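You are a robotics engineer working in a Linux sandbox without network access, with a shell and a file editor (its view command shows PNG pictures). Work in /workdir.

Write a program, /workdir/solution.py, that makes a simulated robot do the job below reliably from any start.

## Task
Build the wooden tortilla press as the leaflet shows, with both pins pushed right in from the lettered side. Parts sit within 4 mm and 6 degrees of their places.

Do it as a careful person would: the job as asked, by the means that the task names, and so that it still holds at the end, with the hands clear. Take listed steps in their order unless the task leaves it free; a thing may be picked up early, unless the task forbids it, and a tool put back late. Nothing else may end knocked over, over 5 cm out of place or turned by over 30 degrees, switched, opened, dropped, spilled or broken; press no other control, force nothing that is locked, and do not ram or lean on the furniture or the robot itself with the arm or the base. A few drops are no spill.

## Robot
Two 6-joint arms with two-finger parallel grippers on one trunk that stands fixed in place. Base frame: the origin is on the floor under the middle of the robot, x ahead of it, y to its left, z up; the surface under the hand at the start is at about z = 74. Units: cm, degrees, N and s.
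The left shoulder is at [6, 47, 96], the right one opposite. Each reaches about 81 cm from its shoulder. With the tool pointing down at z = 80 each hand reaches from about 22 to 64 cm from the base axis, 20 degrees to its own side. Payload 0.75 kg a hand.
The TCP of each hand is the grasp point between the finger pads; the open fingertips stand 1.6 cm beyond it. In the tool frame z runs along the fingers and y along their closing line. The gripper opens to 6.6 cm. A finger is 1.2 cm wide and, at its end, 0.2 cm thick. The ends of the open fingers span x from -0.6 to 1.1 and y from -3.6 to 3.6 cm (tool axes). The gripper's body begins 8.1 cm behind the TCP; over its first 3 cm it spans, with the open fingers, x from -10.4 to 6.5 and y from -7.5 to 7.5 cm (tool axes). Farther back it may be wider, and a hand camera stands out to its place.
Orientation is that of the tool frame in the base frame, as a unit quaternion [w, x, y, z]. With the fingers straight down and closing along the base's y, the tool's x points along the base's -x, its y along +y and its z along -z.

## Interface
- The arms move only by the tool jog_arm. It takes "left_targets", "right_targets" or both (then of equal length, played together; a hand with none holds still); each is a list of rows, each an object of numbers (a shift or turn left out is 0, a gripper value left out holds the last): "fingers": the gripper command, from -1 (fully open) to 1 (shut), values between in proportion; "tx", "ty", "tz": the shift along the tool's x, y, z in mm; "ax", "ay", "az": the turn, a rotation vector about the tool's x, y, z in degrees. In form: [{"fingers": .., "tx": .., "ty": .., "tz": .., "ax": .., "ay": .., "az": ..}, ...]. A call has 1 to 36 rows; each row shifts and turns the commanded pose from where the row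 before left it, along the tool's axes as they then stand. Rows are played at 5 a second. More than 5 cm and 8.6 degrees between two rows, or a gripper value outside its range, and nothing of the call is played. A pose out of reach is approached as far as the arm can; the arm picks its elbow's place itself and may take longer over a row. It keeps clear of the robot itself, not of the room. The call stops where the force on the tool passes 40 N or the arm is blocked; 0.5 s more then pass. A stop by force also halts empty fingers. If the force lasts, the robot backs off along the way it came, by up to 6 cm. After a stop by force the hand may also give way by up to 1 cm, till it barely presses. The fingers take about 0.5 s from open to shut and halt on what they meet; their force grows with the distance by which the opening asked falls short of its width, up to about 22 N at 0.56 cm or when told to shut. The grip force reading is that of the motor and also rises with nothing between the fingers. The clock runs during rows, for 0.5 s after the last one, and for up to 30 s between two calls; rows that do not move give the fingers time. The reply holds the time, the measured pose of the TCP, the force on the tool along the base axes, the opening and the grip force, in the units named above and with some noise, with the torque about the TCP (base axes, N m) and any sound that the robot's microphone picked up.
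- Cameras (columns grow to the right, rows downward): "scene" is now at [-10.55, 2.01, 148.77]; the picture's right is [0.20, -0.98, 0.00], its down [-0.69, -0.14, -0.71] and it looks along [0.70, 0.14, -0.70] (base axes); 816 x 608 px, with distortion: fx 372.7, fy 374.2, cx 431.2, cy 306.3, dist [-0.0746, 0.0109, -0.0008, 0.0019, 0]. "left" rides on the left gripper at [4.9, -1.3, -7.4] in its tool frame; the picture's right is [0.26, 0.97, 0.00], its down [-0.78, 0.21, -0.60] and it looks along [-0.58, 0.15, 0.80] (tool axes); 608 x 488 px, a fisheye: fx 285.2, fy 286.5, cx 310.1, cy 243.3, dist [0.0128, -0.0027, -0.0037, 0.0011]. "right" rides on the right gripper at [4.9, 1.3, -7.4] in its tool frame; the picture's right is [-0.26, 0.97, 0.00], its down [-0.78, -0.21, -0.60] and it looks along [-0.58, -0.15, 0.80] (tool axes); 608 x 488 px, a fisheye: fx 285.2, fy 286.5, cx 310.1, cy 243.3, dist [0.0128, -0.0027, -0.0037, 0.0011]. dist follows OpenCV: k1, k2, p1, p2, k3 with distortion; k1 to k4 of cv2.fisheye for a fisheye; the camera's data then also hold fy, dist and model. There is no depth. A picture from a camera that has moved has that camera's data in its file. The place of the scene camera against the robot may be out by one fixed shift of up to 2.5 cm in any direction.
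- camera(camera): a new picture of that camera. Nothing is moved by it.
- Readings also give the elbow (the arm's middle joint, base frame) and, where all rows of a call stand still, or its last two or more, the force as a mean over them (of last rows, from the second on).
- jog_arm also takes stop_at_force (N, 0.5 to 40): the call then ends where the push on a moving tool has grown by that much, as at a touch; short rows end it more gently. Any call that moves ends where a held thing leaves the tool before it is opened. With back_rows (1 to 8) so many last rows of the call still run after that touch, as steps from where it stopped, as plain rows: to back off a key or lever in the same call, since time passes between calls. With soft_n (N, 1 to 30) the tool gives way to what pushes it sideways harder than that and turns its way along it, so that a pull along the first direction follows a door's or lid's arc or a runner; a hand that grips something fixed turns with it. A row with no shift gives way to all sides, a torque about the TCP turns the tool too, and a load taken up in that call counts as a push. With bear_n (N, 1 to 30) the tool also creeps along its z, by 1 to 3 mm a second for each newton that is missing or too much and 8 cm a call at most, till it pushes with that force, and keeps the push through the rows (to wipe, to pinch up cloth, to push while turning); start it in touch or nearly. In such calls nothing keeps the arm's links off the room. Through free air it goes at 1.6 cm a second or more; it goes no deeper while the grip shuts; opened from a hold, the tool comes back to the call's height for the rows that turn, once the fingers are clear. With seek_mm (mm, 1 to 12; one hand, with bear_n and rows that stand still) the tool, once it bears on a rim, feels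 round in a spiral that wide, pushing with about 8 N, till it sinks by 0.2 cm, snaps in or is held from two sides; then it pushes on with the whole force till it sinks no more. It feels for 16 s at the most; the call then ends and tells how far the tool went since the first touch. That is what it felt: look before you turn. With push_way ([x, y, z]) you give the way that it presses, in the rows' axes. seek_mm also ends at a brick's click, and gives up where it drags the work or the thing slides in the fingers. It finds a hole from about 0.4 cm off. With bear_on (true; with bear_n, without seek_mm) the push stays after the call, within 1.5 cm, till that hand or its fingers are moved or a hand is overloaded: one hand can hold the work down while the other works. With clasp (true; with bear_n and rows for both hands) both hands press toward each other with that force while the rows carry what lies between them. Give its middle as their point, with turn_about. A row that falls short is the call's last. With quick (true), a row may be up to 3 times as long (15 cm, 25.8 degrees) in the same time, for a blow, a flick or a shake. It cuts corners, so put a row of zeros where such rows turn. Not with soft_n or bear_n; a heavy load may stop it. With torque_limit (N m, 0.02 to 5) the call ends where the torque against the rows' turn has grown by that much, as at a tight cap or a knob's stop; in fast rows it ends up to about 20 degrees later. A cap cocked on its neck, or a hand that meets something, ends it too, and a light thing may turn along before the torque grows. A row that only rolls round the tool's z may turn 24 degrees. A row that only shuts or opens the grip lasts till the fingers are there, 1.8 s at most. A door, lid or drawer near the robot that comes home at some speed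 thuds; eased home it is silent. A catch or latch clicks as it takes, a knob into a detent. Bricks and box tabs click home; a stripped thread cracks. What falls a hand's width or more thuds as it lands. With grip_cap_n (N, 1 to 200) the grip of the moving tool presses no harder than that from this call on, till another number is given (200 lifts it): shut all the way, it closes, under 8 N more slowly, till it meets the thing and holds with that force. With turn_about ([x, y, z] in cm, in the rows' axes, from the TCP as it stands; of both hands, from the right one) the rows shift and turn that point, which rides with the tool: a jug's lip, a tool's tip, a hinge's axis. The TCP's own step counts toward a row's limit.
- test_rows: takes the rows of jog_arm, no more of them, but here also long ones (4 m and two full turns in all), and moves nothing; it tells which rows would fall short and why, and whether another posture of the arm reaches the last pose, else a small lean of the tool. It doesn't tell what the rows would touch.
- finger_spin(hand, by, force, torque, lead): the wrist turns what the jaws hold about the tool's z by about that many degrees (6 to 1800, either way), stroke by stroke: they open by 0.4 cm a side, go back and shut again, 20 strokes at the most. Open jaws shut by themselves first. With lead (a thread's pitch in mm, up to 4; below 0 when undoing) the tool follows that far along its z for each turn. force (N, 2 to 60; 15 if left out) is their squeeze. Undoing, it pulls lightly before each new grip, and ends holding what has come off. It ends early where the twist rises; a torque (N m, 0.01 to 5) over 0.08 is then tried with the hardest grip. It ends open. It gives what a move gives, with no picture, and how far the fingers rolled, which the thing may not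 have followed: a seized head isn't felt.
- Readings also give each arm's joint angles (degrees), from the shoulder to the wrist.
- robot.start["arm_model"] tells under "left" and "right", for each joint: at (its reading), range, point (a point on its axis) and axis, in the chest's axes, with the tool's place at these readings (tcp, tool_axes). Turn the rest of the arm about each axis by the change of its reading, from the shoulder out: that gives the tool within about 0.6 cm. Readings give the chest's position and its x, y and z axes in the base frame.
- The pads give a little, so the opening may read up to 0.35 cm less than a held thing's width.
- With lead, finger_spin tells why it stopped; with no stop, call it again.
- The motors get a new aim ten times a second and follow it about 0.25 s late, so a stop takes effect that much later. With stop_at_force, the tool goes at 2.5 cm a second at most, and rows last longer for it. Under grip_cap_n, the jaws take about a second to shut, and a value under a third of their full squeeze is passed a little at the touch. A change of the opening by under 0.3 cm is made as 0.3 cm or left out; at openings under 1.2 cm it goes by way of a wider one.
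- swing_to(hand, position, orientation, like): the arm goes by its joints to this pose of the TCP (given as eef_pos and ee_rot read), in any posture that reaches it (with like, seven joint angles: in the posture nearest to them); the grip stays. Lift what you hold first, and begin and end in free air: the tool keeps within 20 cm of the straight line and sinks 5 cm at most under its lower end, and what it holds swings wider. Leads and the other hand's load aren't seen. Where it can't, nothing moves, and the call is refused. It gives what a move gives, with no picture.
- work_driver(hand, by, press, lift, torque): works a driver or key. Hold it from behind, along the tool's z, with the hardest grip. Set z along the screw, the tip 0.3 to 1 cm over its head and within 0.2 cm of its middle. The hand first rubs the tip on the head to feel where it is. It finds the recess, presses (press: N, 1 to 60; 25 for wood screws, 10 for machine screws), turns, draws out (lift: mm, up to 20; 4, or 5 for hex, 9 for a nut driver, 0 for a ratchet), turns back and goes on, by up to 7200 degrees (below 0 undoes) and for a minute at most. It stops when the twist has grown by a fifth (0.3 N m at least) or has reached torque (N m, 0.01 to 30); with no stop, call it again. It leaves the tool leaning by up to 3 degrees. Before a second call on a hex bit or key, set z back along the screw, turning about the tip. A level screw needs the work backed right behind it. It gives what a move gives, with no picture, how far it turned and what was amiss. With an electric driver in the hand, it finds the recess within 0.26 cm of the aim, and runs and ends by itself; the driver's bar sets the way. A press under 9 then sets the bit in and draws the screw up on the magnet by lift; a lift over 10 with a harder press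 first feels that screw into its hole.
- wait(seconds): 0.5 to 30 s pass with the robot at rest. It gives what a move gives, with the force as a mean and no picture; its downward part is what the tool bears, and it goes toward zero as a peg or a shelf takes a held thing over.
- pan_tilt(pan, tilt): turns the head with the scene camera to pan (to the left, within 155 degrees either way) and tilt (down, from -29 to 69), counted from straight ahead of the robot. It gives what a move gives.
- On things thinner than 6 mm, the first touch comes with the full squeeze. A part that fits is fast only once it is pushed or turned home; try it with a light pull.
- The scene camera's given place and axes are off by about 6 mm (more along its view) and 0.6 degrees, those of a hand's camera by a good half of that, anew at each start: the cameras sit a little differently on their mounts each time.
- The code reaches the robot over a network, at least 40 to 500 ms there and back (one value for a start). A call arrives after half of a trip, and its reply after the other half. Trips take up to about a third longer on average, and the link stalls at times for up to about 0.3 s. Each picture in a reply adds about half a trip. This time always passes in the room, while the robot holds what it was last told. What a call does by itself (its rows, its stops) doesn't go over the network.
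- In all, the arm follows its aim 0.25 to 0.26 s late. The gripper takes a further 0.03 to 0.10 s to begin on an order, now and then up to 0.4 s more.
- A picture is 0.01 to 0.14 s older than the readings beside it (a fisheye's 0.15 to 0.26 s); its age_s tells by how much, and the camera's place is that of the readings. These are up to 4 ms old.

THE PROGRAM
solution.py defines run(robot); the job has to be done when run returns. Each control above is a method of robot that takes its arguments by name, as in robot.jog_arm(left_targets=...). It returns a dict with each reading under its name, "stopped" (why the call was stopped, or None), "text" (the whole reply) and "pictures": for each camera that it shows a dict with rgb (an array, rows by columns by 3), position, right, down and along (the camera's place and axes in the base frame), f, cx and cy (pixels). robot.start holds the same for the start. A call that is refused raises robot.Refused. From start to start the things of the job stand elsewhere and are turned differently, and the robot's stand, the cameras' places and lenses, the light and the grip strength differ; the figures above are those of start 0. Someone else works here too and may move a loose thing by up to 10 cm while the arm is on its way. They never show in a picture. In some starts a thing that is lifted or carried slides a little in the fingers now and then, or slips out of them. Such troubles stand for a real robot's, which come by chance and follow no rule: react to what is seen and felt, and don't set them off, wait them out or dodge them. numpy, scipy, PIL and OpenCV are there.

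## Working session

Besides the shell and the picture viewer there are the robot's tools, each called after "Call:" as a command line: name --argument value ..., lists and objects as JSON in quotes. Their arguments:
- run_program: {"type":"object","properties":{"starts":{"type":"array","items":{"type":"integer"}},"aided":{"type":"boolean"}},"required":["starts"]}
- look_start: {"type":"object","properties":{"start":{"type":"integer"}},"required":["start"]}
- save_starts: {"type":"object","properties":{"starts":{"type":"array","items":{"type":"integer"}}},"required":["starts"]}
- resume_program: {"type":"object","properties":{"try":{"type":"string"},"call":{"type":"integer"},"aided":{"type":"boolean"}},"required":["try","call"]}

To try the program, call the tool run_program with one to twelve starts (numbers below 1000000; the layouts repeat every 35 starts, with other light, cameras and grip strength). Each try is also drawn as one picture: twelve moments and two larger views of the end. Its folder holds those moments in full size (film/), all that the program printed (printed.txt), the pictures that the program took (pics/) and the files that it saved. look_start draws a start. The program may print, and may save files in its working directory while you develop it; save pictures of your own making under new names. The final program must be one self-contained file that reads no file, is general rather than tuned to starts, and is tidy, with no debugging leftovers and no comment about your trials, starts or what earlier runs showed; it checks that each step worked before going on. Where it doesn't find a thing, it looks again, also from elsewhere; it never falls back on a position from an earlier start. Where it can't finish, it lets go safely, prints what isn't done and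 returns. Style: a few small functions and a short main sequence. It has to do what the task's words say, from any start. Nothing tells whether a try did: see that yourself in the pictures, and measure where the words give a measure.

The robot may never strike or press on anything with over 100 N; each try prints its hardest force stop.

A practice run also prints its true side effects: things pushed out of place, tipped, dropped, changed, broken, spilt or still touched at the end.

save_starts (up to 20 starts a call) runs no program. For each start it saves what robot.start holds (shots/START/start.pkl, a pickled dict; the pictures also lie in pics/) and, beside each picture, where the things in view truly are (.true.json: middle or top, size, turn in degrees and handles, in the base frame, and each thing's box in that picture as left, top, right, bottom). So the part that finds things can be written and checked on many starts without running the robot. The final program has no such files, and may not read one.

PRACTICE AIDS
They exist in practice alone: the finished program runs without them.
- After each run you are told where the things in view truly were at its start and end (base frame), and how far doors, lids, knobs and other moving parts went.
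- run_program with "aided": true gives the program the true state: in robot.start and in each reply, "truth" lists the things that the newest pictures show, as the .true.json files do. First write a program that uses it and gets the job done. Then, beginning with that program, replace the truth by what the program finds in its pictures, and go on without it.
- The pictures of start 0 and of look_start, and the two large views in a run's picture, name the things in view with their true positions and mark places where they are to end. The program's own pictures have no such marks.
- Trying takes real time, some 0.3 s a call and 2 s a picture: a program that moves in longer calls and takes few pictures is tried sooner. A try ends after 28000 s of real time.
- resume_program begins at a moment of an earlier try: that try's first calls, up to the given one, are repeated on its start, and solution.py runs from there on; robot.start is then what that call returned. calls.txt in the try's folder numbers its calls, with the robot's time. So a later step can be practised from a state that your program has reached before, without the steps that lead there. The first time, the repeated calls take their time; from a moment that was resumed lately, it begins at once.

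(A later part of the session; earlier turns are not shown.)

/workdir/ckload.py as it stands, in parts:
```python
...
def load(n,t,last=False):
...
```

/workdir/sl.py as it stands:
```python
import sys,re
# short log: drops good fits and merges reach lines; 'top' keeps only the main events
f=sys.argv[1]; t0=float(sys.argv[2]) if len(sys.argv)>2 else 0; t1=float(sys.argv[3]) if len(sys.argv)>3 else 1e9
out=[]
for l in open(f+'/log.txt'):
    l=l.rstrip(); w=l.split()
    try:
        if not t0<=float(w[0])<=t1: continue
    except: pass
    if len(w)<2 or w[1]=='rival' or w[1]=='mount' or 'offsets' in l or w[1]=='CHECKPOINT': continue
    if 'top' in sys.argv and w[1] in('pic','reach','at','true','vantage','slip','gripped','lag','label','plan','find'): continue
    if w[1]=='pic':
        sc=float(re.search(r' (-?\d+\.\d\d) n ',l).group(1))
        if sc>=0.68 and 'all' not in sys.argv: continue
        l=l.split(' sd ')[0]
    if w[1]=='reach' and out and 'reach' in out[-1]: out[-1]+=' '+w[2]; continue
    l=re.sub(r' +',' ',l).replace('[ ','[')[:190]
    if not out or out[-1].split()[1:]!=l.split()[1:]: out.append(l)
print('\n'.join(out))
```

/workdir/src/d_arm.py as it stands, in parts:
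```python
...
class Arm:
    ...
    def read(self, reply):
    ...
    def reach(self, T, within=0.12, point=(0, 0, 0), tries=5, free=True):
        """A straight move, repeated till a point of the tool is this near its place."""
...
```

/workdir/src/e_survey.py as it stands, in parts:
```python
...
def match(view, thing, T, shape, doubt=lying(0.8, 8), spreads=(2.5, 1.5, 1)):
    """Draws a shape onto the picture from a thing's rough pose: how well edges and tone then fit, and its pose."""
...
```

View /workdir/tmp/v.jpg

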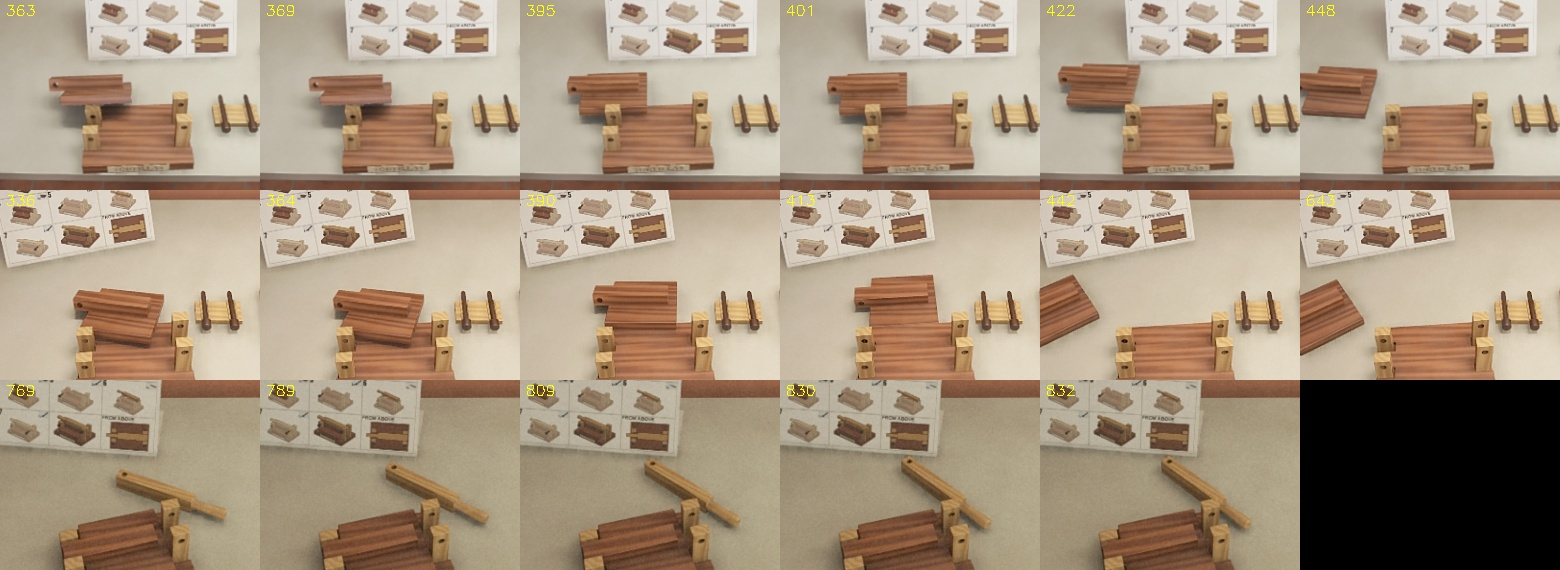

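```bash
cd /workdir && python3 sl.py runs/030_start27 800 1025 | cut -c1-230 | grep -v reach | head -90
```

```text
 814.0 gripped plate 3.88 3.90
 821.8 vantage right [19.41 3.21 94.67 6.54 -49.71 14.03]
 829.2 true pl -1.30 0.11 16.20 (e -0.06 0.17 -0.08) y0 t1 | sh -10.06 3.19 4.80 (e 0.23 -0.05 0.02) y0 t0 | sh -9.81 -3.16 4.80 (e -0.01 -0.08 0.04) y0 t0 | ta 9.91 3.15 6.20 (e -0.12 0.07 
 829.2 at [0.33 0.37 10.51] [-0. -1.5 -0.4] base [39.6 6.31 -84.55] [-0.02 0. ] [-0.02 -0.07] [-0.01 0.06] F [-1. -2. -2.]
 835.9 true pl -1.52 -0.17 14.70 (e -0.07 0.34 -0.10) y0 t0 | sh -10.06 3.19 4.80 (e 0.21 -0.05 0.02) y0 t0 | sh -9.81 -3.16 4.80 (e 0.01 -0.08 0.04) y0 t0 | ta 9.91 3.15 6.20 (e -0.10 0.05 
 835.9 at [0.13 0.26 9.17] [0. -0.2 -0.4] base [39.56 6.26 -84.46] [-0.04 -0. ] [0. -0.07] [0.01 0.04] F [5. -6. -5.]
 842.0 true pl -1.20 0.00 15.10 (e -0.07 0.32 -0.10) y1 t1 | sh -10.06 3.19 4.80 (e 0.20 -0.05 0.02) y0 t0 | sh -9.81 -3.16 4.80 (e 0.03 -0.08 0.05) y0 t0 | ta 9.91 3.15 6.20 (e -0.08 0.03 0
 842.0 at [0.43 0.29 9.49] [0.5 -0.8 0.5] base [39.55 6.24 -84.43] [-0.05 -0. ] [0.01 -0.07] [0.03 0.03] F [-1. 1. -9.]
 844.8 true pl -1.64 -0.36 14.50 (e -0.09 0.26 -0.12) y0 t0 | sh -10.06 3.19 4.80 (e 0.19 -0.05 0.02) y0 t0 | sh -9.81 -3.16 4.80 (e 0.03 -0.08 0.05) y0 t0 | ta 9.91 3.15 6.20 (e -0.07 0.02 
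 844.8 at [-0.01 -0.02 8.99] [-0.1 0.1 -0.3] base [39.55 6.24 -84.47] [-0.06 -0. ] [0.02 -0.07] [0.04 0.02] F [7. -7. -6.]
 848.0 true pl -1.64 -0.36 13.00 (e -0.07 0.20 -0.09) y1 t1 | sh -10.06 3.19 4.80 (e 0.20 -0.05 0.02) y0 t0 | sh -9.81 -3.16 4.80 (e 0.02 -0.06 0.05) y0 t0 | ta 9.91 3.15 6.20 (e -0.05 0.01 
 848.0 at [0.02 -0.21 7.55] [0.1 0.3 0.5] base [39.6 6.23 -84.65] [-0.05 -0. ] [0.01 -0.06] [0.06 0.01] F [1. -1. -1.]
 854.7 lag left [-0.2 0.21 -1.21 0.01 0.29 -0.2 ] F [-1.5 0.8 -10. ] q [-48. 44. 67. -6. 61. -139.]
 854.7 true pl -1.00 -0.01 12.30 (e -0.19 0.16 -0.04) y0 t1 | sh -10.06 3.19 4.80 (e 0.20 -0.05 0.02) y0 t0 | sh -9.81 -3.16 4.80 (e 0.01 -0.06 0.04) y0 t0 | ta 10.11 3.13 6.30 (e -0.14 0.03
 854.7 at [0.52 0.13 6.77] [0.7 -0.6 0.3] base [39.59 6.17 -84.77] [-0.05 -0. ] [-0. -0.06] [0.18 0.01] F [-2. 1. -10.]
 861.5 true pl -1.54 0.74 12.30 (e -0.06 0.18 -0.07) y1 t1 | sh -10.16 3.20 4.80 (e 0.30 -0.06 0.02) y0 t0 | sh -9.91 -3.15 4.80 (e 0.11 -0.07 0.04) y0 t0 | ta 9.81 3.16 6.20 (e 0.13 0.01 0.
 861.5 at [0.12 0.87 6.72] [0.4 -0.8 0.5] base [39.6 6.21 -84.64] [-0.05 -0. ] [-0.01 -0.06] [0.15 0.01] F [-7. 6. -5.]
 865.3 lag left [0.91 0.23 -1.46 0.27 0.51 -0.45] F [0. 0.6 -9.7] q [-47. 44. 67. -6. 61. -139.]
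 868.2 true pl -2.27 0.50 11.70 (e -0.01 0.18 -0.04) y1 t0 | sh -10.16 3.20 4.80 (e 0.30 -0.06 0.02) y0 t0 | sh -9.91 -3.15 4.80 (e 0.10 -0.06 0.04) y0 t0 | ta 9.81 3.16 6.20 (e 0.13 0.01 0.
 868.2 at [-0.54 0.52 6.29] [-0.2 0.2 1.3] base [39.62 6.23 -84.62] [-0.05 -0. ] [-0.01 -0.05] [0.14 0.02] F [1. -0. -8.]
 874.6 true pl -2.17 0.39 11.70 (e 0.03 0.12 0.04) y1 t0 | sh -10.16 3.20 4.80 (e 0.30 -0.06 0.02) y0 t0 | sh -9.91 -3.15 4.80 (e 0.10 -0.05 0.04) y0 t0 | ta 9.81 3.16 6.20 (e 0.13 0.02 0.05
 874.6 at [-0.41 0.36 6.34] [0. -0. 1.2] base [39.63 6.24 -84.65] [-0.05 -0. ] [-0.02 -0.04] [0.13 0.03] F [1. -2. -7.]
 877.3 lag left [-0.04 0.07 -1.31 -0.35 0.39 0.16] F [-7.8 8.1 -5. ] q [-48. 44. 67. -7. 61. -138.]
 878.8 true pl -1.72 -0.15 11.70 (e 0.06 0.12 0.00) y0 t0 | sh -10.16 3.20 4.80 (e 0.30 -0.06 0.02) y0 t0 | sh -9.91 -3.15 4.80 (e 0.10 -0.04 0.04) y0 t0 | ta 9.81 3.16 6.20 (e 0.12 0.02 0.0
 878.8 at [0.08 -0.07 6.33] [-0. 0.2 0.5] base [39.66 6.33 -84.89] [-0.05 -0. ] [-0.02 -0.03] [0.13 0.03] F [4. -4. -5.]
 882.2 pic 39 plate 0.55 n 181 e [-0.19 -0. -0.07 0.03 5.08 -0.22]
 882.2 true pl -1.77 0.46 10.50 (e -0.08 0.09 -0.04) y1 t6 | sh -10.06 3.19 4.80 (e 0.22 -0.05 0.03) y0 t0 | sh -9.81 -3.16 4.80 (e -0.04 -0.01 0.04) y0 t0 | ta 9.91 3.15 6.20 (e 0.02 0.04 0
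 882.2 at [0.05 0.45 5.85] [-0.1 5.6 0.8] base [39.64 6.3 -84.89] [-0.04 -0. ] [-0.06 -0.02] [0.13 0.04] F [0. -2. 1.]
 882.2 CAUGHT plate 4.70
 885.6 lag left [0.02 0.75 -1.74 -0.13 0.64 -0.16] F [1.3 -0.4 -10.7] q [-48. 44. 66. -6. 62. -138.]
 885.6 true pl -1.19 0.20 12.40 (e -0.09 0.17 -0.04) y0 t6 | sh -10.06 3.19 4.80 (e 0.22 -0.04 0.03) y0 t0 | sh -9.91 -3.15 4.80 (e -0.02 -0.02 0.04) y0 t0 | ta 10.01 3.14 6.30 (e -0.03 0.06
 885.6 at [0.66 0.39 7.8 ] [0.2 6. -0.1] base [39.64 6.29 -84.91] [-0.03 -0. ] [-0.14 -0.02] [0.19 0.06] F [1. -0. -11.]
 893.4 true pl -1.64 -0.36 11.40 (e -0.05 0.11 0.06) y0 t0 | sh -10.06 3.19 4.80 (e 0.22 -0.04 0.03) y0 t0 | sh -9.91 -3.15 4.80 (e -0.03 -0.01 0.04) y0 t0 | ta 9.91 3.15 6.20 (e 0.04 0.06 0
 893.4 at [0.11 -0.23 6.11] [-0.3 0.3 -0.1] base [39.64 6.32 -84.9 ] [-0.03 -0. ] [-0.15 -0. ] [0.16 0.07] F [8. -8. -8.]
 899.9 true pl -1.75 -0.55 11.40 (e -0.06 0.14 -0.00) y0 t1 | sh -10.06 3.19 4.80 (e 0.22 -0.04 0.03) y0 t0 | sh -9.91 -3.15 4.80 (e -0.03 0.00 0.03) y0 t0 | ta 9.91 3.15 6.20 (e 0.04 0.06 0
 899.9 at [-0.01 -0.41 6.06] [-0.3 0.4 -0. ] base [39.64 6.32 -84.9 ] [-0.03 -0. ] [-0.15 0.01] [0.15 0.07] F [7. -7. -7.]
 902.1 lag left [0.81 -0.1 -1.66 -0.4 -0.07 -0.05] F [-5.4 6.6 -4.9] q [-45. 41. 73. -13. 52. -133.]
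 905.0 lag left [0.91 0.1 -1.58 -0.4 0.47 -0.17] F [-4.4 3.5 -7.1] q [-45. 41. 73. -13. 53. -133.]
 906.5 true pl -1.62 -0.16 11.50 (e -0.02 0.09 -0.01) y0 t0 | sh -10.06 3.19 4.80 (e 0.22 -0.04 0.03) y0 t0 | sh -9.91 -3.15 4.80 (e -0.03 0.01 0.03) y0 t0 | ta 9.91 3.15 6.20 (e 0.03 0.07 0
 906.5 at [0.14 -0.05 6.07] [0.1 -0.1 -0.2] base [39.64 6.32 -84.9 ] [-0.03 -0. ] [-0.15 0.02] [0.15 0.07] F [6. -6. -6.]
 912.9 true pl -1.63 -0.26 11.50 (e -0.05 0.14 0.08) y0 t0 | sh -10.06 3.19 4.80 (e 0.22 -0.04 0.03) y0 t0 | sh -9.91 -3.15 4.80 (e -0.04 0.02 0.03) y0 t0 | ta 9.91 3.15 6.20 (e 0.03 0.07 0.
 912.9 at [0.11 -0.15 6.17] [-0. -0.1 0.2] base [39.64 6.33 -84.91] [-0.03 -0. ] [-0.15 0.02] [0.15 0.07] F [5. -4. -7.]
 917.9 lag left [1.01 -0.02 -1.7 0.09 0.86 -0.17] F [-5.6 5.1 -6.1] q [-45. 41. 73. -12. 54. -133.]
 919.5 true pl -1.64 -0.36 11.50 (e -0.08 0.11 -0.04) y0 t0 | sh -10.06 3.19 4.80 (e 0.23 -0.04 0.03) y0 t0 | sh -9.91 -3.15 4.80 (e -0.04 0.03 0.02) y0 t0 | ta 9.91 3.15 6.20 (e 0.03 0.07 0
 919.5 at [0.07 -0.26 6.06] [-0.2 0. 0. ] base [39.64 6.33 -84.91] [-0.03 -0. ] [-0.15 0.03] [0.15 0.07] F [4. -4. -4.]
 922.8 true pl -1.60 0.04 10.00 (e -0.10 0.15 0.04) y0 t0 | sh -10.06 3.19 4.80 (e 0.23 -0.04 0.03) y0 t0 | sh -9.91 -3.15 4.80 (e -0.03 0.02 0.03) y0 t0 | ta 9.91 3.15 6.20 (e 0.03 0.06 0.0
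 922.8 at [0.09 0.12 4.63] [0. -0.1 0.4] base [39.64 6.33 -84.9 ] [-0.02 -0. ] [-0.15 0.02] [0.15 0.06] F [1. -1. -2.]
 929.1 true pl -1.63 -0.26 9.40 (e -0.08 0.11 -0.02) y0 t0 | sh -10.06 3.19 4.80 (e 0.23 -0.04 0.03) y1 t0 | sh -10.00 -3.04 4.80 (e 0.02 -0.08 0.03) y1 t0 | ta 9.91 3.15 6.20 (e 0.03 0.07 0
 929.1 at [0.1 -0.17 4. ] [-0.1 0.1 0. ] base [39.63 6.34 -84.91] [-0.02 -0. ] [-0.18 0.03] [0.15 0.07] F [-1. 2. -9.]
 935.5 true pl -1.54 -0.37 9.40 (e -0.10 0.17 0.04) y0 t0 | sh -10.06 3.19 4.80 (e 0.23 -0.04 0.03) y1 t0 | sh -10.00 -3.04 4.80 (e 0.01 -0.07 0.03) y1 t0 | ta 9.91 3.15 6.20 (e 0.03 0.07 0.
 935.5 at [0.17 -0.21 4.04] [0. -0. -0.] base [39.63 6.34 -84.9 ] [-0.02 -0. ] [-0.19 0.03] [0.15 0.08] F [1. -0. -3.]
 941.7 true pl -1.74 -0.35 9.30 (e -0.06 0.12 0.05) y0 t0 | sh -10.06 3.19 4.80 (e 0.23 -0.04 0.03) y1 t0 | sh -10.01 -3.14 4.80 (e 0.01 0.03 0.03) y1 t0 | ta 9.91 3.15 6.20 (e 0.04 0.08 0.0
 941.7 at [0.02 -0.21 3.96] [-0.1 0.1 -0.3] base [39.63 6.33 -84.9 ] [-0.02 -0. ] [-0.2 0.04] [0.16 0.09] F [7. -7. -7.]
 944.1 lag left [0.85 -0.13 -1.54 0.4 0.21 -0.33] F [-7. 7.1 -4.9] q [-45. 43. 74. -13. 50. -132.]
 948.4 true pl -1.54 -0.37 9.40 (e -0.06 0.11 -0.03) y0 t0 | sh -10.06 3.19 4.80 (e 0.23 -0.04 0.03) y1 t0 | sh -10.01 -3.14 4.80 (e 0.01 0.04 0.03) y1 t0 | ta 9.91 3.15 6.20 (e 0.05 0.08 0.
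 948.4 at [0.21 -0.25 3.95] [-0.2 -0.2 -0.1] base [39.63 6.33 -84.88] [-0.02 -0. ] [-0.21 0.04] [0.16 0.09] F [3. -4. -7.]
 955.0 pic 63 plate 0.55 n 185 e [0. 0.01 -0.63 0.18 -0.19 -0.32]
 955.0 true pl -1.64 -0.36 8.70 (e -0.09 0.17 -0.04) y0 t0 | sh -10.16 3.20 4.80 (e 0.33 -0.05 0.03) y1 t0 | sh -10.02 -3.24 4.90 (e 0.00 0.12 -0.07) y0 t2 | ta 10.01 3.14 6.20 (e -0.05 0.10
 955.0 at [0.09 -0.15 3.24] [0.1 -0.2 -0.3] base [39.59 6.34 -84.82] [-0.02 -0. ] [-0.22 0.02] [0.16 0.09] F [8. -7. -7.]
 958.0 true pl -1.98 0.27 8.40 (e -0.04 0.13 -0.04) y1 t5 | sh -10.16 3.20 4.90 (e 0.34 -0.05 -0.06) y0 t1 | sh -10.00 -3.04 4.90 (e -0.10 -0.01 -0.08) y0 t0 | ta 10.01 3.14 6.20 (e -0.02 0.
 958.0 at [-0.03 0.21 3.65] [0.1 5. 1. ] base [39.63 6.34 -84.99] [-0.02 -0. ] [-0.31 0.1 ] [0.19 0.09] F [2. -2. 0.]
 958.0 CAUGHT plate 2.50
 961.4 lag left [-0.38 0.39 -1.36 0.25 0.61 -0.58] F [1.5 -1.7 -10.5] q [-46. 43. 74. -12. 52. -133.]
 961.4 true pl -1.30 0.01 10.30 (e -0.04 0.10 -0.01) y0 t5 | sh -10.26 3.21 4.80 (e 0.44 -0.06 0.04) y0 t0 | sh -10.01 -3.14 4.80 (e -0.08 0.07 0.03) y0 t0 | ta 10.01 3.14 6.30 (e -0.03 0.08
 961.4 at [0.66 0.1 5.64] [0.2 5.4 -0.2] base [39.63 6.34 -84.92] [-0.02 -0. ] [-0.31 0.08] [0.19 0.08] F [2. -2. -10.]
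 969.1 lag left [-0.21 -0.02 -1.24 0.01 0.63 -0.22] F [-0.7 1.9 -9.5] q [-45. 40. 79. -20. 45. -126.]
 969.1 true pl -1.20 0.10 10.20 (e -0.16 0.14 -0.06) y0 t1 | sh -10.26 3.21 4.80 (e 0.44 -0.06 0.04) y1 t0 | sh -10.01 -3.14 4.80 (e -0.10 0.07 0.03) y0 t0 | ta 10.11 3.13 6.30 (e -0.05 0.10
 969.1 at [0.5 0.22 4.65] [0.4 -0.7 -0.2] base [39.62 6.28 -84.9 ] [-0.02 -0. ] [-0.32 0.07] [0.27 0.09] F [-1. 2. -10.]
 974.3 lag left [0.88 0.12 -1.37 -0.25 0.25 -0.05] F [-4.4 3.8 -4.1] q [-44. 41. 79. -20. 45. -126.]
 975.9 true pl -1.73 -0.25 9.40 (e -0.02 0.12 -0.00) y0 t0 | sh -10.26 3.21 4.80 (e 0.44 -0.06 0.04) y1 t0 | sh -10.01 -3.14 4.80 (e -0.11 0.07 0.02) y0 t0 | ta 10.01 3.14 6.20 (e 0.03 0.09 
 975.9 at [0.12 -0.14 4.01] [0. 0.1 -0.2] base [39.62 6.37 -84.94] [-0.02 -0. ] [-0.32 0.07] [0.25 0.09] F [8. -6. -7.]
 979.8 lag left [-0.29 -0.02 -1.43 0.2 -0.14 -0.19] F [-3. 3.7 -7.7] q [-45. 40. 79. -20. 45. -126.]
 982.8 lag left [-0.24 -0.04 -1.56 0.34 0.19 -0.36] F [-3.3 3.9 -7.1] q [-45. 40. 79. -20. 45. -126.]
 982.8 true pl -1.07 0.39 10.30 (e -0.21 0.21 -0.04) y0 t1 | sh -10.26 3.21 4.80 (e 0.44 -0.06 0.04) y1 t0 | sh -10.11 -3.13 4.80 (e -0.02 0.07 0.02) y0 t0 | ta 10.21 3.12 6.30 (e -0.14 0.10
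 982.8 at [0.57 0.57 4.7 ] [1.3 -1.1 -0.2] base [39.6 6.24 -84.84] [-0.02 -0. ] [-0.33 0.08] [0.29 0.08] F [-3. 4. -7.]
 989.3 true pl -2.00 0.07 9.50 (e -0.07 0.09 -0.03) y1 t1 | sh -10.26 3.21 4.80 (e 0.44 -0.06 0.04) y1 t0 | sh -10.11 -3.13 4.80 (e -0.02 0.07 0.02) y0 t0 | ta 10.01 3.14 6.20 (e 0.05 0.08 0
 989.3 at [-0.19 -0.02 4.1 ] [-0.8 0.2 1.2] base [39.61 6.38 -85.03] [-0.01 -0. ] [-0.34 0.08] [0.27 0.08] F [6. -6. -7.]
 995.7 true pl -2.26 0.60 9.60 (e 0.01 0.11 -0.04) y1 t0 | sh -10.26 3.21 4.80 (e 0.44 -0.06 0.04) y1 t0 | sh -10.11 -3.13 4.90 (e -0.03 0.07 -0.08) y0 t0 | ta 10.01 3.14 6.20 (e 0.05 0.09 0
 995.7 at [-0.37 0.54 4.15] [0. -0.1 0.9] base [39.61 6.38 -85. ] [-0.01 -0. ] [-0.34 0.08] [0.26 0.09] F [7. -6. -7.]
 995.7 edge in -1
1006.1 true pl -1.56 0.54 9.00 (e -0.09 0.13 -0.02) y0 t1 | sh -10.26 3.21 4.80 (e 0.45 -0.06 0.04) y1 t0 | sh -10.11 -3.13 4.80 (e -0.04 0.08 0.01) y0 t0 | ta 10.01 3.14 6.20 (e 0.01 0.07 0
1006.1 at [0.23 0.52 3.5 ] [0.6 -0.5 0.6] base [39.62 6.35 -85. ] [-0.01 -0. ] [-0.36 0.09] [0.22 0.06] F [-7. 6. -4.]
1009.4 true pl -1.63 -0.26 8.30 (e -0.09 0.12 -0.06) y0 t5 | sh -10.26 3.21 4.80 (e 0.45 -0.06 0.04) y0 t0 | sh -10.01 -3.14 4.90 (e -0.06 0.09 -0.09) y0 t1 | ta 10.01 3.14 6.20 (e -0.00 0.0
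1009.4 at [0.26 -0.15 3.61] [-0.1 5.5 -0.2] base [39.62 6.34 -84.96] [-0.01 -0. ] [-0.26 0.1 ] [0.21 0.05] F [2. -1. 0.]
1009.4 CAUGHT plate 2.50
1012.9 lag left [0.89 0.53 -1.29 -0.21 0.44 0.59] F [1.1 -1.2 -11.7] q [-43. 41. 79. -20. 46. -125.]
1012.9 true pl -1.93 0.87 10.10 (e -0.05 0.14 -0.00) y0 t6 | sh -10.26 3.21 4.80 (e 0.45 -0.06 0.04) y0 t0 | sh -10.11 -3.13 4.80 (e -0.03 0.05 0.02) y0 t0 | ta 10.01 3.14 6.20 (e 0.00 0.05 
1012.9 at [0.05 0.93 5.53] [-0.1 5.9 0.4] base [39.61 6.34 -84.95] [-0.01 -0. ] [-0.34 0.07] [0.21 0.04] F [1. -1. -12.]
1018.7 TROUBLE the plate has turned in the fingers
```

```bash
cd /workdir && cat > t71.py <<'E'
import glob,re,sys,collections
tot=collections.Counter(); n=collections.Counter()
for f in sorted(glob.glob('runs/%s_start*/log.txt'%sys.argv[1])):
    L=open(f).read().split('\n'); out=[]; cur=None
    for l in L:
        w=l.split()
        if len(w)>2 and w[1]=='choose':
            name=re.match(r' *[\d.]+ choose (.*?) [\d.]+ (left|right)',l)[1]; cur=[name.replace(' post ','').replace(' ',''),float(w[0]),0,0]; out.append(cur); n[name.split()[0]]+=1
        if len(w)>2 and w[1]=='CAUGHT' and cur: cur[2]+=1; tot[name.split()[0]]+=1
        if len(w)>2 and w[1] in('SEATED','TROUBLE') and cur and not cur[3]: cur[3]=(float(w[0])-cur[1])*(1 if w[1]=='SEATED' else -1)
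    print(f[5:-8],' '.join('%s:%s%s'%(c[0][:2]+c[0][-1],int(c[3]),'c'*c[2]) for c in out if c[2] or c[3]<0 or c[3]>95))
print(tot,n)
E
python3 t71.py '02[2346]'
```

```text
022_start59 ple:148c ler:94c
022_start60 ple:102cc
022_start61 ple:100 pi2:109ccc
022_start62 ta1:64c pi2:62cc
022_start63 
022_start64 ple:88c pi1:64cc
022_start65 sh1:61c
022_start66 ple:103
022_start67 ple:98
022_start68 ta1:93c ple:100
022_start69 sh2:59c ple:-21
022_start70 ta1:-7 ler:92c
023_start63 
023_start67 sh2:58c ta1:85cc ple:110 pi1:87c ler:-11 ler:98c pi2:77c
023_start70 sh1:100cc sh2:-70cccc ple:120ccc ler:-14
023_start71 
023_start72 ple:-11 ple:123c
023_start73 sh1:55c ple:-18
023_start74 sh1:71c sh2:-25 sh2:50c ta1:65c ta2:72cc ple:135ccc
023_start75 
023_start76 
023_start77 
023_start78 ple:-22 pi1:73c
023_start79 sh2:64c ta1:94c ple:133
024_start100 sh1:66c
024_start103 ple:104cc pi1:57c
024_start104 sh2:55c ple:103c pi1:96ccc
024_start105 sh2:-65ccc ple:-146ccccc
024_start109 ta1:71c ple:113c pi2:70c
024_start114 sh2:53c
024_start82 pi1:87ccccc ler:-18
024_start84 ta1:72c ple:119cc pi1:74cc
024_start85 
024_start90 ta2:-20 ta2:72c ple:-39
024_start97 ple:-9 ple:110cc pi1:-133ccccccc ler:-18 ler:80c pi2:79cc
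024_start98 sh1:67c sh2:-133ccccccc sh2:-140ccccccc sh2:-65ccc ta2:93c
026_start1 sh1:-37 ple:-26 ple:122c pi1:-29 ler:-40
026_start11 sh1:-36 ple:-29 ple:102c pi1:-23 pi1:-11 pi1:-11 pi1:-11 ler:-29
026_start13 sh1:-32 ple:-32 ple:154c pi1:-21 pi1:-12 pi1:68c ler:-35 ler:-14 ler:-14 ler:-10
026_start16 sh1:-26 ple:-24
026_start18 sh1:-33 ple:-27
026_start21 
026_start24 sh1:-31 ta1:95cc ple:-26 pi1:-25 ler:-25
026_start27 sh1:-32 ta1:73c ple:-35
026_start3 sh1:-32
026_start31 sh1:-30 ple:-28 ple:142cc pi1:-23 ler:-44
026_start6 sh1:-29 ta1:-7 ple:-32
026_start8 sh1:-32 ta1:-25 ta1:-69cccc ta2:-18 ple:-26 pi1:-24 ler:-27
Counter({'short': 37, 'pin': 32, 'plate': 29, 'tall': 19, 'lever': 4}) Counter({'short': 102, 'tall': 94, 'pin': 80, 'plate': 55, 'lever': 49})
```

```bash
cd /workdir && cat > t72.py <<'E'
import glob,re,sys,numpy as np
for f in sorted(glob.glob('runs/0[23]*_start*/log.txt')):
    if int(f[5:8])<22: continue
    L=open(f).read().split('\n'); cur=False; lags=[]; reach=[]; at=0
    for l in L:
        w=l.split()
        if len(w)<3: continue
        if w[1]=='choose': cur=w[2]=='plate'; at=0
        if w[1] in('SEATED','TROUBLE'): cur=False
        if cur and w[1]=='at': at+=1
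        if cur and at and w[1]=='lag': lags.append(np.array(re.search(r'\[(.*?)\]',l)[1].split(),float)); q=re.search(r'q \[(.*?)\]',l)[1]
        if cur and at and w[1]=='reach': reach.append(float(w[2]))
    if reach: print(f[5:-8],'n',len(reach),'med %.2f'%np.median(reach),'lags',len(lags),np.round(np.mean(lags,0),1) if lags else '',q if lags else '', re.search(r'left offsets.*bias (.*)',open(f).read())[1][:0] if 0 else '')
E
python3 t72.py; python3 sl.py runs/030_start27 829 880 | grep -E "reach|lag"; grep -h "left offsets" runs/024*/log.txt | sed 's/.*bias//' | head; head -c 600 runs/030_start27/calls.txt
```

```text
022_start59 n 27 med 0.15 lags 0   
022_start60 n 21 med 0.18 lags 0   
022_start61 n 12 med 0.17 lags 0   
022_start62 n 16 med 0.17 lags 0   
022_start64 n 15 med 0.14 lags 0   
022_start65 n 13 med 0.19 lags 0   
022_start66 n 18 med 0.14 lags 0   
022_start67 n 13 med 0.18 lags 0   
022_start68 n 9 med 0.15 lags 0   
022_start69 n 11 med 0.15 lags 0   
022_start70 n 21 med 0.16 lags 0   
023_start67 n 21 med 0.16 lags 0   
023_start70 n 25 med 0.14 lags 0   
023_start71 n 12 med 0.17 lags 0   
023_start72 n 27 med 0.13 lags 0   
023_start73 n 21 med 0.10 lags 0   
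023_start74 n 30 med 0.12 lags 0   
023_start75 n 14 med 0.16 lags 0   
023_start76 n 17 med 0.16 lags 0   
023_start77 n 13 med 0.21 lags 0   
023_start78 n 16 med 0.17 lags 0   
023_start79 n 30 med 0.19 lags 0   
024_start100 n 19 med 0.24 lags 0   
024_start103 n 28 med 0.15 lags 0   
024_start104 n 17 med 0.18 lags 0   
024_start105 n 24 med 0.12 lags 0   
024_start109 n 15 med 0.13 lags 0   
024_start114 n 24 med 0.17 lags 0   
024_start82 n 12 med 0.16 lags 0   
024_start84 n 23 med 0.13 lags 0   
024_start85 n 14 med 0.16 lags 0   
024_start97 n 26 med 0.15 lags 0   
024_start98 n 11 med 0.09 lags 0   
025_start90 n 15 med 0.13 lags 0   
026_start1 n 21 med 0.18 lags 0   
026_start11 n 21 med 0.15 lags 0   
026_start13 n 59 med 0.20 lags 0   
026_start24 n 16 med 0.20 lags 0   
026_start31 n 28 med 0.17 lags 0   
026_start8 n 10 med 0.14 lags 0   
029_start18 n 24 med 0.15 lags 1 [ 1.2  0.1 -0.3 -0.3  0.4  0.4]  -41.   44.   66.  -24.   50. -120. 
030_start27 n 119 med 0.38 lags 14 [ 0.4  0.1 -1.5 -0.   0.4 -0.2]  -43.   41.   79.  -20.   46. -125. 
 832.1 reach 0.63 0.39 0.09 0.08
 838.5 reach 0.17 0.15 0.17 0.61
 844.8 reach 0.08
 850.8 reach 0.45 0.29 0.74
 854.7 lag left [-0.2 0.21 -1.21 0.01 0.29 -0.2 ] F [-1.5 0.8 -10. ] q [-48. 44. 67. -6. 61. -139.]
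 854.7 reach 0.65
 857.3 reach 0.56 0.91 0.26 0.94
 864.1 reach 0.47
 865.3 lag left [0.91 0.23 -1.46 0.27 0.51 -0.45] F [0. 0.6 -9.7] q [-47. 44. 67. -6. 61. -139.]
 865.3 reach 1.01 0.41 0.79
 870.9 reach 0.35 0.67 0.11 0.61
 877.3 lag left [-0.04 0.07 -1.31 -0.35 0.39 0.16] F [-7.8 8.1 -5. ] q [-48. 44. 67. -7. 61. -138.]
 877.3 reach 0.76 0.03
 [-0.06 -0.01  0.83  0.11 -0.65  0.08 -0.02 -0.31 -0.02  0.02 -0.14  0.23]
 [ 0.05  0.34 -1.12  0.16  0.4  -0.07 -0.49  0.78 -0.83  0.01  0.69 -0.44]
 [-0.04 -0.19  0.31  0.42 -0.17  0.26  0.13 -0.21 -0.19  0.06  0.06  0.04]
 [-0.09  0.1  -0.07  0.45 -0.09 -0.1  -0.2   0.18 -0.38  0.16  0.12 -0.18]
 [-0.14 -0.05  0.28  0.03 -0.43  0.25 -0.13  0.11  0.03  0.03 -0.28  0.2 ]
 [ 0.2   0.18  0.01  0.28  0.42  0.26  0.02 -0.11 -0.46  0.1   0.2   0.16]
 [ 0.24 -0.16 -0.03  0.2  -0.19 -0.01  0.21  0.07  0.08  0.09 -0.12 -0.07]
 [-0.12  0.01  0.47 -0.22 -0.26  0.31  0.32 -0.38  0.22 -0.14 -0.    0.73]
 [ 0.16  0.23 -0.47  0.22  0.04  0.01 -0.1   0.4  -0.52 -0.08  0.19 -0.27]
 [-0.08 -0.18  0.16  0.27  0.06  0.1  -0.   -0.02 -0.03  0.   -0.01 -0.19]
1 3.9 s jog_arm
2 5.0 s swing_to
3 9.4 s jog_arm
4 10.4 s swing_to
5 11.8 s pan_tilt
6 12.0 s camera
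7 20.2 s jog_arm
8 25.2 s jog_arm
9 25.5 s camera
10 28.0 s jog_arm
11 30.5 s jog_arm
12 30.8 s camera
13 32.5 s jog_arm
14 37.9 s jog_arm
15 38.2 s camera
16 40.1 s jog_arm
17 42.9 s jog_arm
18 43.2 s camera
19 48.1 s jog_arm
20 49.4 s jog_arm
21 55.2 s jog_arm
22 55.6 s camera
23 57.5 s jog_arm
24 60.2 s jog_arm
25 60.5 s camera
26 62.1 s jog_arm
27 63.4 s jog_arm
28 63.7 s camera
29 69.7 s jog_arm
30 71.0 s pan_tilt
31 71.3 s camera
32 85.0 s jog_arm
33 91.3 s jog_arm
34 91.7 s camera
35 93.
```

```bash
cd /workdir && python3 - <<'E'
import pickle,glob,numpy as np
np.set_printoptions(precision=2,suppress=True,linewidth=200)
fs=sorted(glob.glob('tmp/ck/27_*.pkl'),key=lambda f:float(f[:-4].split('_')[-1]))
import os
for f in fs:
    if os.path.getmtime(f)>os.path.getmtime('src_026'):
        a=pickle.load(open(f,'rb'))['arms'][0]; print(f[7:],a['bias'][0],a['bias'][1],a['unsure'],'gap',a['bias'][0]-a['bias'][1])
E
grep lag runs/030_start27/log.txt | cut -c1-130 | head -40
```

```text
27_9.4.pkl [0. 0. 0. 0. 0. 0.] [0. 0. 0. 0. 0. 0.] False gap [0. 0. 0. 0. 0. 0.]
27_69.7.pkl [ 0.02 -0.17  0.04  0.07  0.09  0.4 ] [ 0.17  0.16 -0.04 -0.07  0.03  0.03] False gap [-0.15 -0.33  0.08  0.14  0.06  0.37]
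27_126.7.pkl [ 0.02 -0.17  0.04  0.07  0.09  0.4 ] [ 0.17  0.16 -0.04 -0.07  0.03  0.03] False gap [-0.15 -0.33  0.08  0.14  0.06  0.37]
27_207.5.pkl [-0.05 -0.11  0.02  0.17  0.16  0.31] [-0.24  0.21 -0.32  0.04 -0.02 -0.32] False gap [ 0.19 -0.31  0.33  0.13  0.17  0.63]
27_249.4.pkl [0. 0. 0. 0. 0. 0.] [0. 0. 0. 0. 0. 0.] False gap [0. 0. 0. 0. 0. 0.]
27_305.0.pkl [ 0.04 -0.12  0.47 -0.02 -0.21  0.13] [-0.15 -0.11 -0.15  0.14  0.02  0.08] False gap [ 0.19 -0.02  0.62 -0.16 -0.23  0.04]
27_372.9.pkl [-0.06  0.24 -0.07 -0.07 -0.32 -0.06] [-0.19  0.15 -0.28  0.21  0.    0.23] False gap [ 0.13  0.09  0.22 -0.29 -0.32 -0.29]
27_452.0.pkl [-0.06  0.24 -0.07 -0.07 -0.32 -0.06] [-0.19  0.15 -0.28  0.21  0.    0.23] False gap [ 0.13  0.09  0.22 -0.29 -0.32 -0.29]
27_507.3.pkl [-0.06  0.24 -0.07 -0.07 -0.32 -0.06] [-0.19  0.15 -0.28  0.21  0.    0.23] False gap [ 0.13  0.09  0.22 -0.29 -0.32 -0.29]
27_553.9.pkl [0. 0. 0. 0. 0. 0.] [0. 0. 0. 0. 0. 0.] False gap [0. 0. 0. 0. 0. 0.]
27_620.4.pkl [-0.13  0.63  0.    0.07 -0.3  -0.4 ] [-0.64  0.4   0.37  0.41 -0.51 -0.52] False gap [ 0.51  0.23 -0.37 -0.34  0.21  0.12]
27_679.9.pkl [-0.09  0.71  0.    0.07 -0.15 -0.57] [-0.53  1.02  0.1   0.22 -0.31 -0.78] False gap [ 0.43 -0.31 -0.1  -0.15  0.16  0.2 ]
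27_737.5.pkl [-0.05  0.47  0.13  0.18 -0.16 -1.12] [-0.78  1.14  0.29  0.49 -0.32 -0.87] False gap [ 0.73 -0.68 -0.16 -0.31  0.16 -0.25]
27_793.0.pkl [-0.1  -0.1   1.16  0.17 -0.89 -0.65] [-0.88  0.56  1.    0.61 -0.66 -1.04] False gap [ 0.78 -0.66  0.17 -0.44 -0.23  0.38]
27_1052.5.pkl [-0.12 -0.04  1.27  0.06 -1.02  0.17] [-0.38 -0.03  0.67  0.13 -0.91 -0.64] False gap [ 0.26 -0.02  0.6  -0.07 -0.11  0.82]
27_1087.4.pkl [-0.34  0.44  1.32 -0.09 -0.78 -0.46] [-0.6   0.61  0.23  0.16 -0.75 -0.7 ] False gap [ 0.26 -0.17  1.09 -0.25 -0.03  0.24]
27_1119.6.pkl [-0.31  0.26  0.81 -0.08 -0.8  -1.09] [-0.85  0.98  0.65  0.31 -0.62 -0.64] False gap [ 0.54 -0.72  0.16 -0.4  -0.19 -0.45]
27_1148.8.pkl [-0.31  0.26  0.81 -0.08 -0.8  -1.09] [-0.85  0.98  0.65  0.31 -0.62 -0.64] False gap [ 0.54 -0.72  0.16 -0.4  -0.19 -0.45]
27_1299.6.pkl [-0.09  0.09  0.47  0.15 -0.73 -0.54] [-0.53  0.6   0.06  0.31 -0.55 -1.03] False gap [ 0.44 -0.5   0.42 -0.16 -0.18  0.48]
 566.9     lag left [-0.32  1.27  0.15  0.42 -0.75 -1.08] F [ 0.8 -1.4  2.9] q [-55.  44.  74.   4.  38.  84.]
 620.4     lag left [-0.67 -1.92  1.59  0.61  0.47 -1.44] F [4.  1.2 1.5] q [ 18. -11. 103.   1.  88.  18.]
 679.9     lag left [ 0.29 -1.58  1.37  0.74  0.21 -0.49] F [4.9 0.5 1.6] q [ 19. -10. 103.   1.  88.  20.]
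 737.5     lag left [-0.63 -1.57  1.39  0.73 -0.03 -0.82] F [4.7 1.3 2.4] q [ 18. -10. 103.   1.  88.  19.]
 751.7     lag left [-0.01 -0.9   1.81  0.06 -1.53  1.03] F [-6.9  3.5  2.1] q [ -25.   56.   53.  -19.   61. -110.]
 854.7     lag left [-0.2   0.21 -1.21  0.01  0.29 -0.2 ] F [ -1.5   0.8 -10. ] q [ -48.   44.   67.   -6.   61. -139.]
 865.3     lag left [ 0.91  0.23 -1.46  0.27  0.51 -0.45] F [ 0.   0.6 -9.7] q [ -47.   44.   67.   -6.   61. -139.]
 877.3     lag left [-0.04  0.07 -1.31 -0.35  0.39  0.16] F [-7.8  8.1 -5. ] q [ -48.   44.   67.   -7.   61. -138.]
 885.6     lag left [ 0.02  0.75 -1.74 -0.13  0.64 -0.16] F [  1.3  -0.4 -10.7] q [ -48.   44.   66.   -6.   62. -138.]
 902.1     lag left [ 0.81 -0.1  -1.66 -0.4  -0.07 -0.05] F [-5.4  6.6 -4.9] q [ -45.   41.   73.  -13.   52. -133.]
 905.0     lag left [ 0.91  0.1  -1.58 -0.4   0.47 -0.17] F [-4.4  3.5 -7.1] q [ -45.   41.   73.  -13.   53. -133.]
 917.9     lag left [ 1.01 -0.02 -1.7   0.09  0.86 -0.17] F [-5.6  5.1 -6.1] q [ -45.   41.   73.  -12.   54. -133.]
 944.1     lag left [ 0.85 -0.13 -1.54  0.4   0.21 -0.33] F [-7.   7.1 -4.9] q [ -45.   43.   74.  -13.   50. -132.]
 961.4     lag left [-0.38  0.39 -1.36  0.25  0.61 -0.58] F [  1.5  -1.7 -10.5] q [ -46.   43.   74.  -12.   52. -133.]
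 969.1     lag left [-0.21 -0.02 -1.24  0.01  0.63 -0.22] F [-0.7  1.9 -9.5] q [ -45.   40.   79.  -20.   45. -126.]
 974.3     lag left [ 0.88  0.12 -1.37 -0.25  0.25 -0.05] F [-4.4  3.8 -4.1] q [ -44.   41.   79.  -20.   45. -126.]
 979.8     lag left [-0.29 -0.02 -1.43  0.2  -0.14 -0.19] F [-3.   3.7 -7.7] q [ -45.   40.   79.  -20.   45. -126.]
 982.8     lag left [-0.24 -0.04 -1.56  0.34  0.19 -0.36] F [-3.3  3.9 -7.1] q [ -45.   40.   79.  -20.   45. -126.]
1012.9     lag left [ 0.89  0.53 -1.29 -0.21  0.44  0.59] F [  1.1  -1.2 -11.7] q [ -43.   41.   79.  -20.   46. -125.]
1031.1     lag left [ 0.73 -0.9   1.47  0.22 -0.81  0.05] F [ 1.4 -0.1 -1.1] q [ -5.  37. 100. -42.  31. -95.]
1033.5     lag left [-0.19 -0.38  0.03 -1.12 -0.62  1.43] F [-7.3  0.  -2.2] q [ -6.  39.  98. -45.  31. -92.]
1052.5     lag left [-0.18 -1.15  1.14  0.91  1.02 -1.29] F [6.2 1.6 2. ] q [ 18. -10. 103.   1.  89.  19.]
1087.4     lag left [-0.48 -1.83  0.13  0.87  0.27 -1.46] F [4.2 0.3 0.8] q [ 18. -10. 102.   1.  87.  18.]
1119.6     lag left [-0.63 -1.25  1.39  0.42  0.38 -1.  ] F [5.5 2.1 1.1] q [ 18. -10. 103.   1.  88.  19.]
1178.4     lag left [ 0.06 -0.18 -1.23 -0.2   0.42  0.09] F [ 1.3 -0.7 -2. ] q [ -47.   39.   67.  -10.   61. -137.]
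1299.6     lag left [-0.61 -1.4   2.01  0.65  0.27 -1.19] F [5.4 1.5 1.4] q [ 18. -10. 104.   1.  88.  19.]
```

```bash
cd /workdir && ls && ls tmp | head -50 && wc -l src/*.py && cat build.py ed.py
```

```text
__pycache__
build.py
cal4.pkl
calib.py
ck.py
ckload.py
dbg.py
e1.py
e2.py
e3.py
ed.py
err8.pkl
exp_cal.py
kin.py
lay.py
lib0.py
m.sh
mont.py
off
off.sh
pics
runs
shots
sl.py
solution.py
src
src_018
src_021
src_023pre
src_024
src_026
start0
t1.py
t10.py
t11.py
t12.py
t13.py
t14.py
t15.py
t16.py
t17.py
t18.py
t19.py
t2.py
t20.py
t21.py
t22.py
t3.py
t30.py
t31.py
t32.py
t33.py
t34.py
t35.py
t36.py
t37.py
t38.py
t39.py
t4.py
t40.py
t41.py
t42.py
t5.py
t50.py
t51.py
t52.py
t53.py
t54.py
t55.py
t56.py
t57.py
t58.py
t59.py
t6.py
t60.py
t61.py
t62.py
t63.py
t64.py
t65.py
t66.py
t67.py
t68.py
t69.py
t7.py
t70.py
t71.py
t72.py
t8.py
t9.py
tmp
top.py
v
vis.py
027_1.pkl
028_1.pkl
029_1.pkl
030_1.pkl
032_1.pkl
034_1.pkl
036_1.pkl
038_1.pkl
040_1.pkl
all2.txt
all3.txt
all4.txt
ck
d
label.pkl
layouts.pkl
log.txt
n1.txt
n2.txt
p1.txt
p2.txt
src_016
stopafter
sv
t22_all.txt
t22_rand.txt
t54rows.pkl
v.jpg
  223 src/a_geom.py
  143 src/b_vision.py
  154 src/c_world.py
  248 src/d_arm.py
  157 src/e_survey.py
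  415 src/f_plan.py
  556 src/g_job.py
 1896 total
import glob,re,sys
s=''.join(open(f).read() for f in sorted(glob.glob('/workdir/src/[a-z]_*.py')))
if 'final' in sys.argv:
    s=''.join(l for l in s.splitlines(True) if not l.rstrip().endswith('#D'))
    s=s.replace('#F ','')
    s=re.sub(r'dbg\.truth\((.*?\))\)',r'\1',s)
    assert 'dbg' not in s
else:
    s=s.replace('import cv2\n','import os; os.environ["OMP_NUM_THREADS"]=os.environ["OPENBLAS_NUM_THREADS"]="1"; import sys; sys.path.insert(0,"/workdir"); import dbg\nimport cv2\n',1)
open('/workdir/solution.py','w').write(s); print(len(s.splitlines()),'lines')
def sub(f,a,b):
    f='/workdir/src/'+f; s=open(f).read(); assert s.count(a)==1,(f,s.count(a),a); open(f,'w').write(s.replace(a,b))
def cut(f,a,b,new):
    f='/workdir/src/'+f; s=open(f).read(); i=s.index(a); j=s.index(b,i+1) if b else len(s); open(f,'w').write(s[:i]+new+s[j:])
A,B,C,D,E,F,G='a_geom.py b_vision.py c_world.py d_arm.py e_survey.py f_plan.py g_job.py'.split()
```

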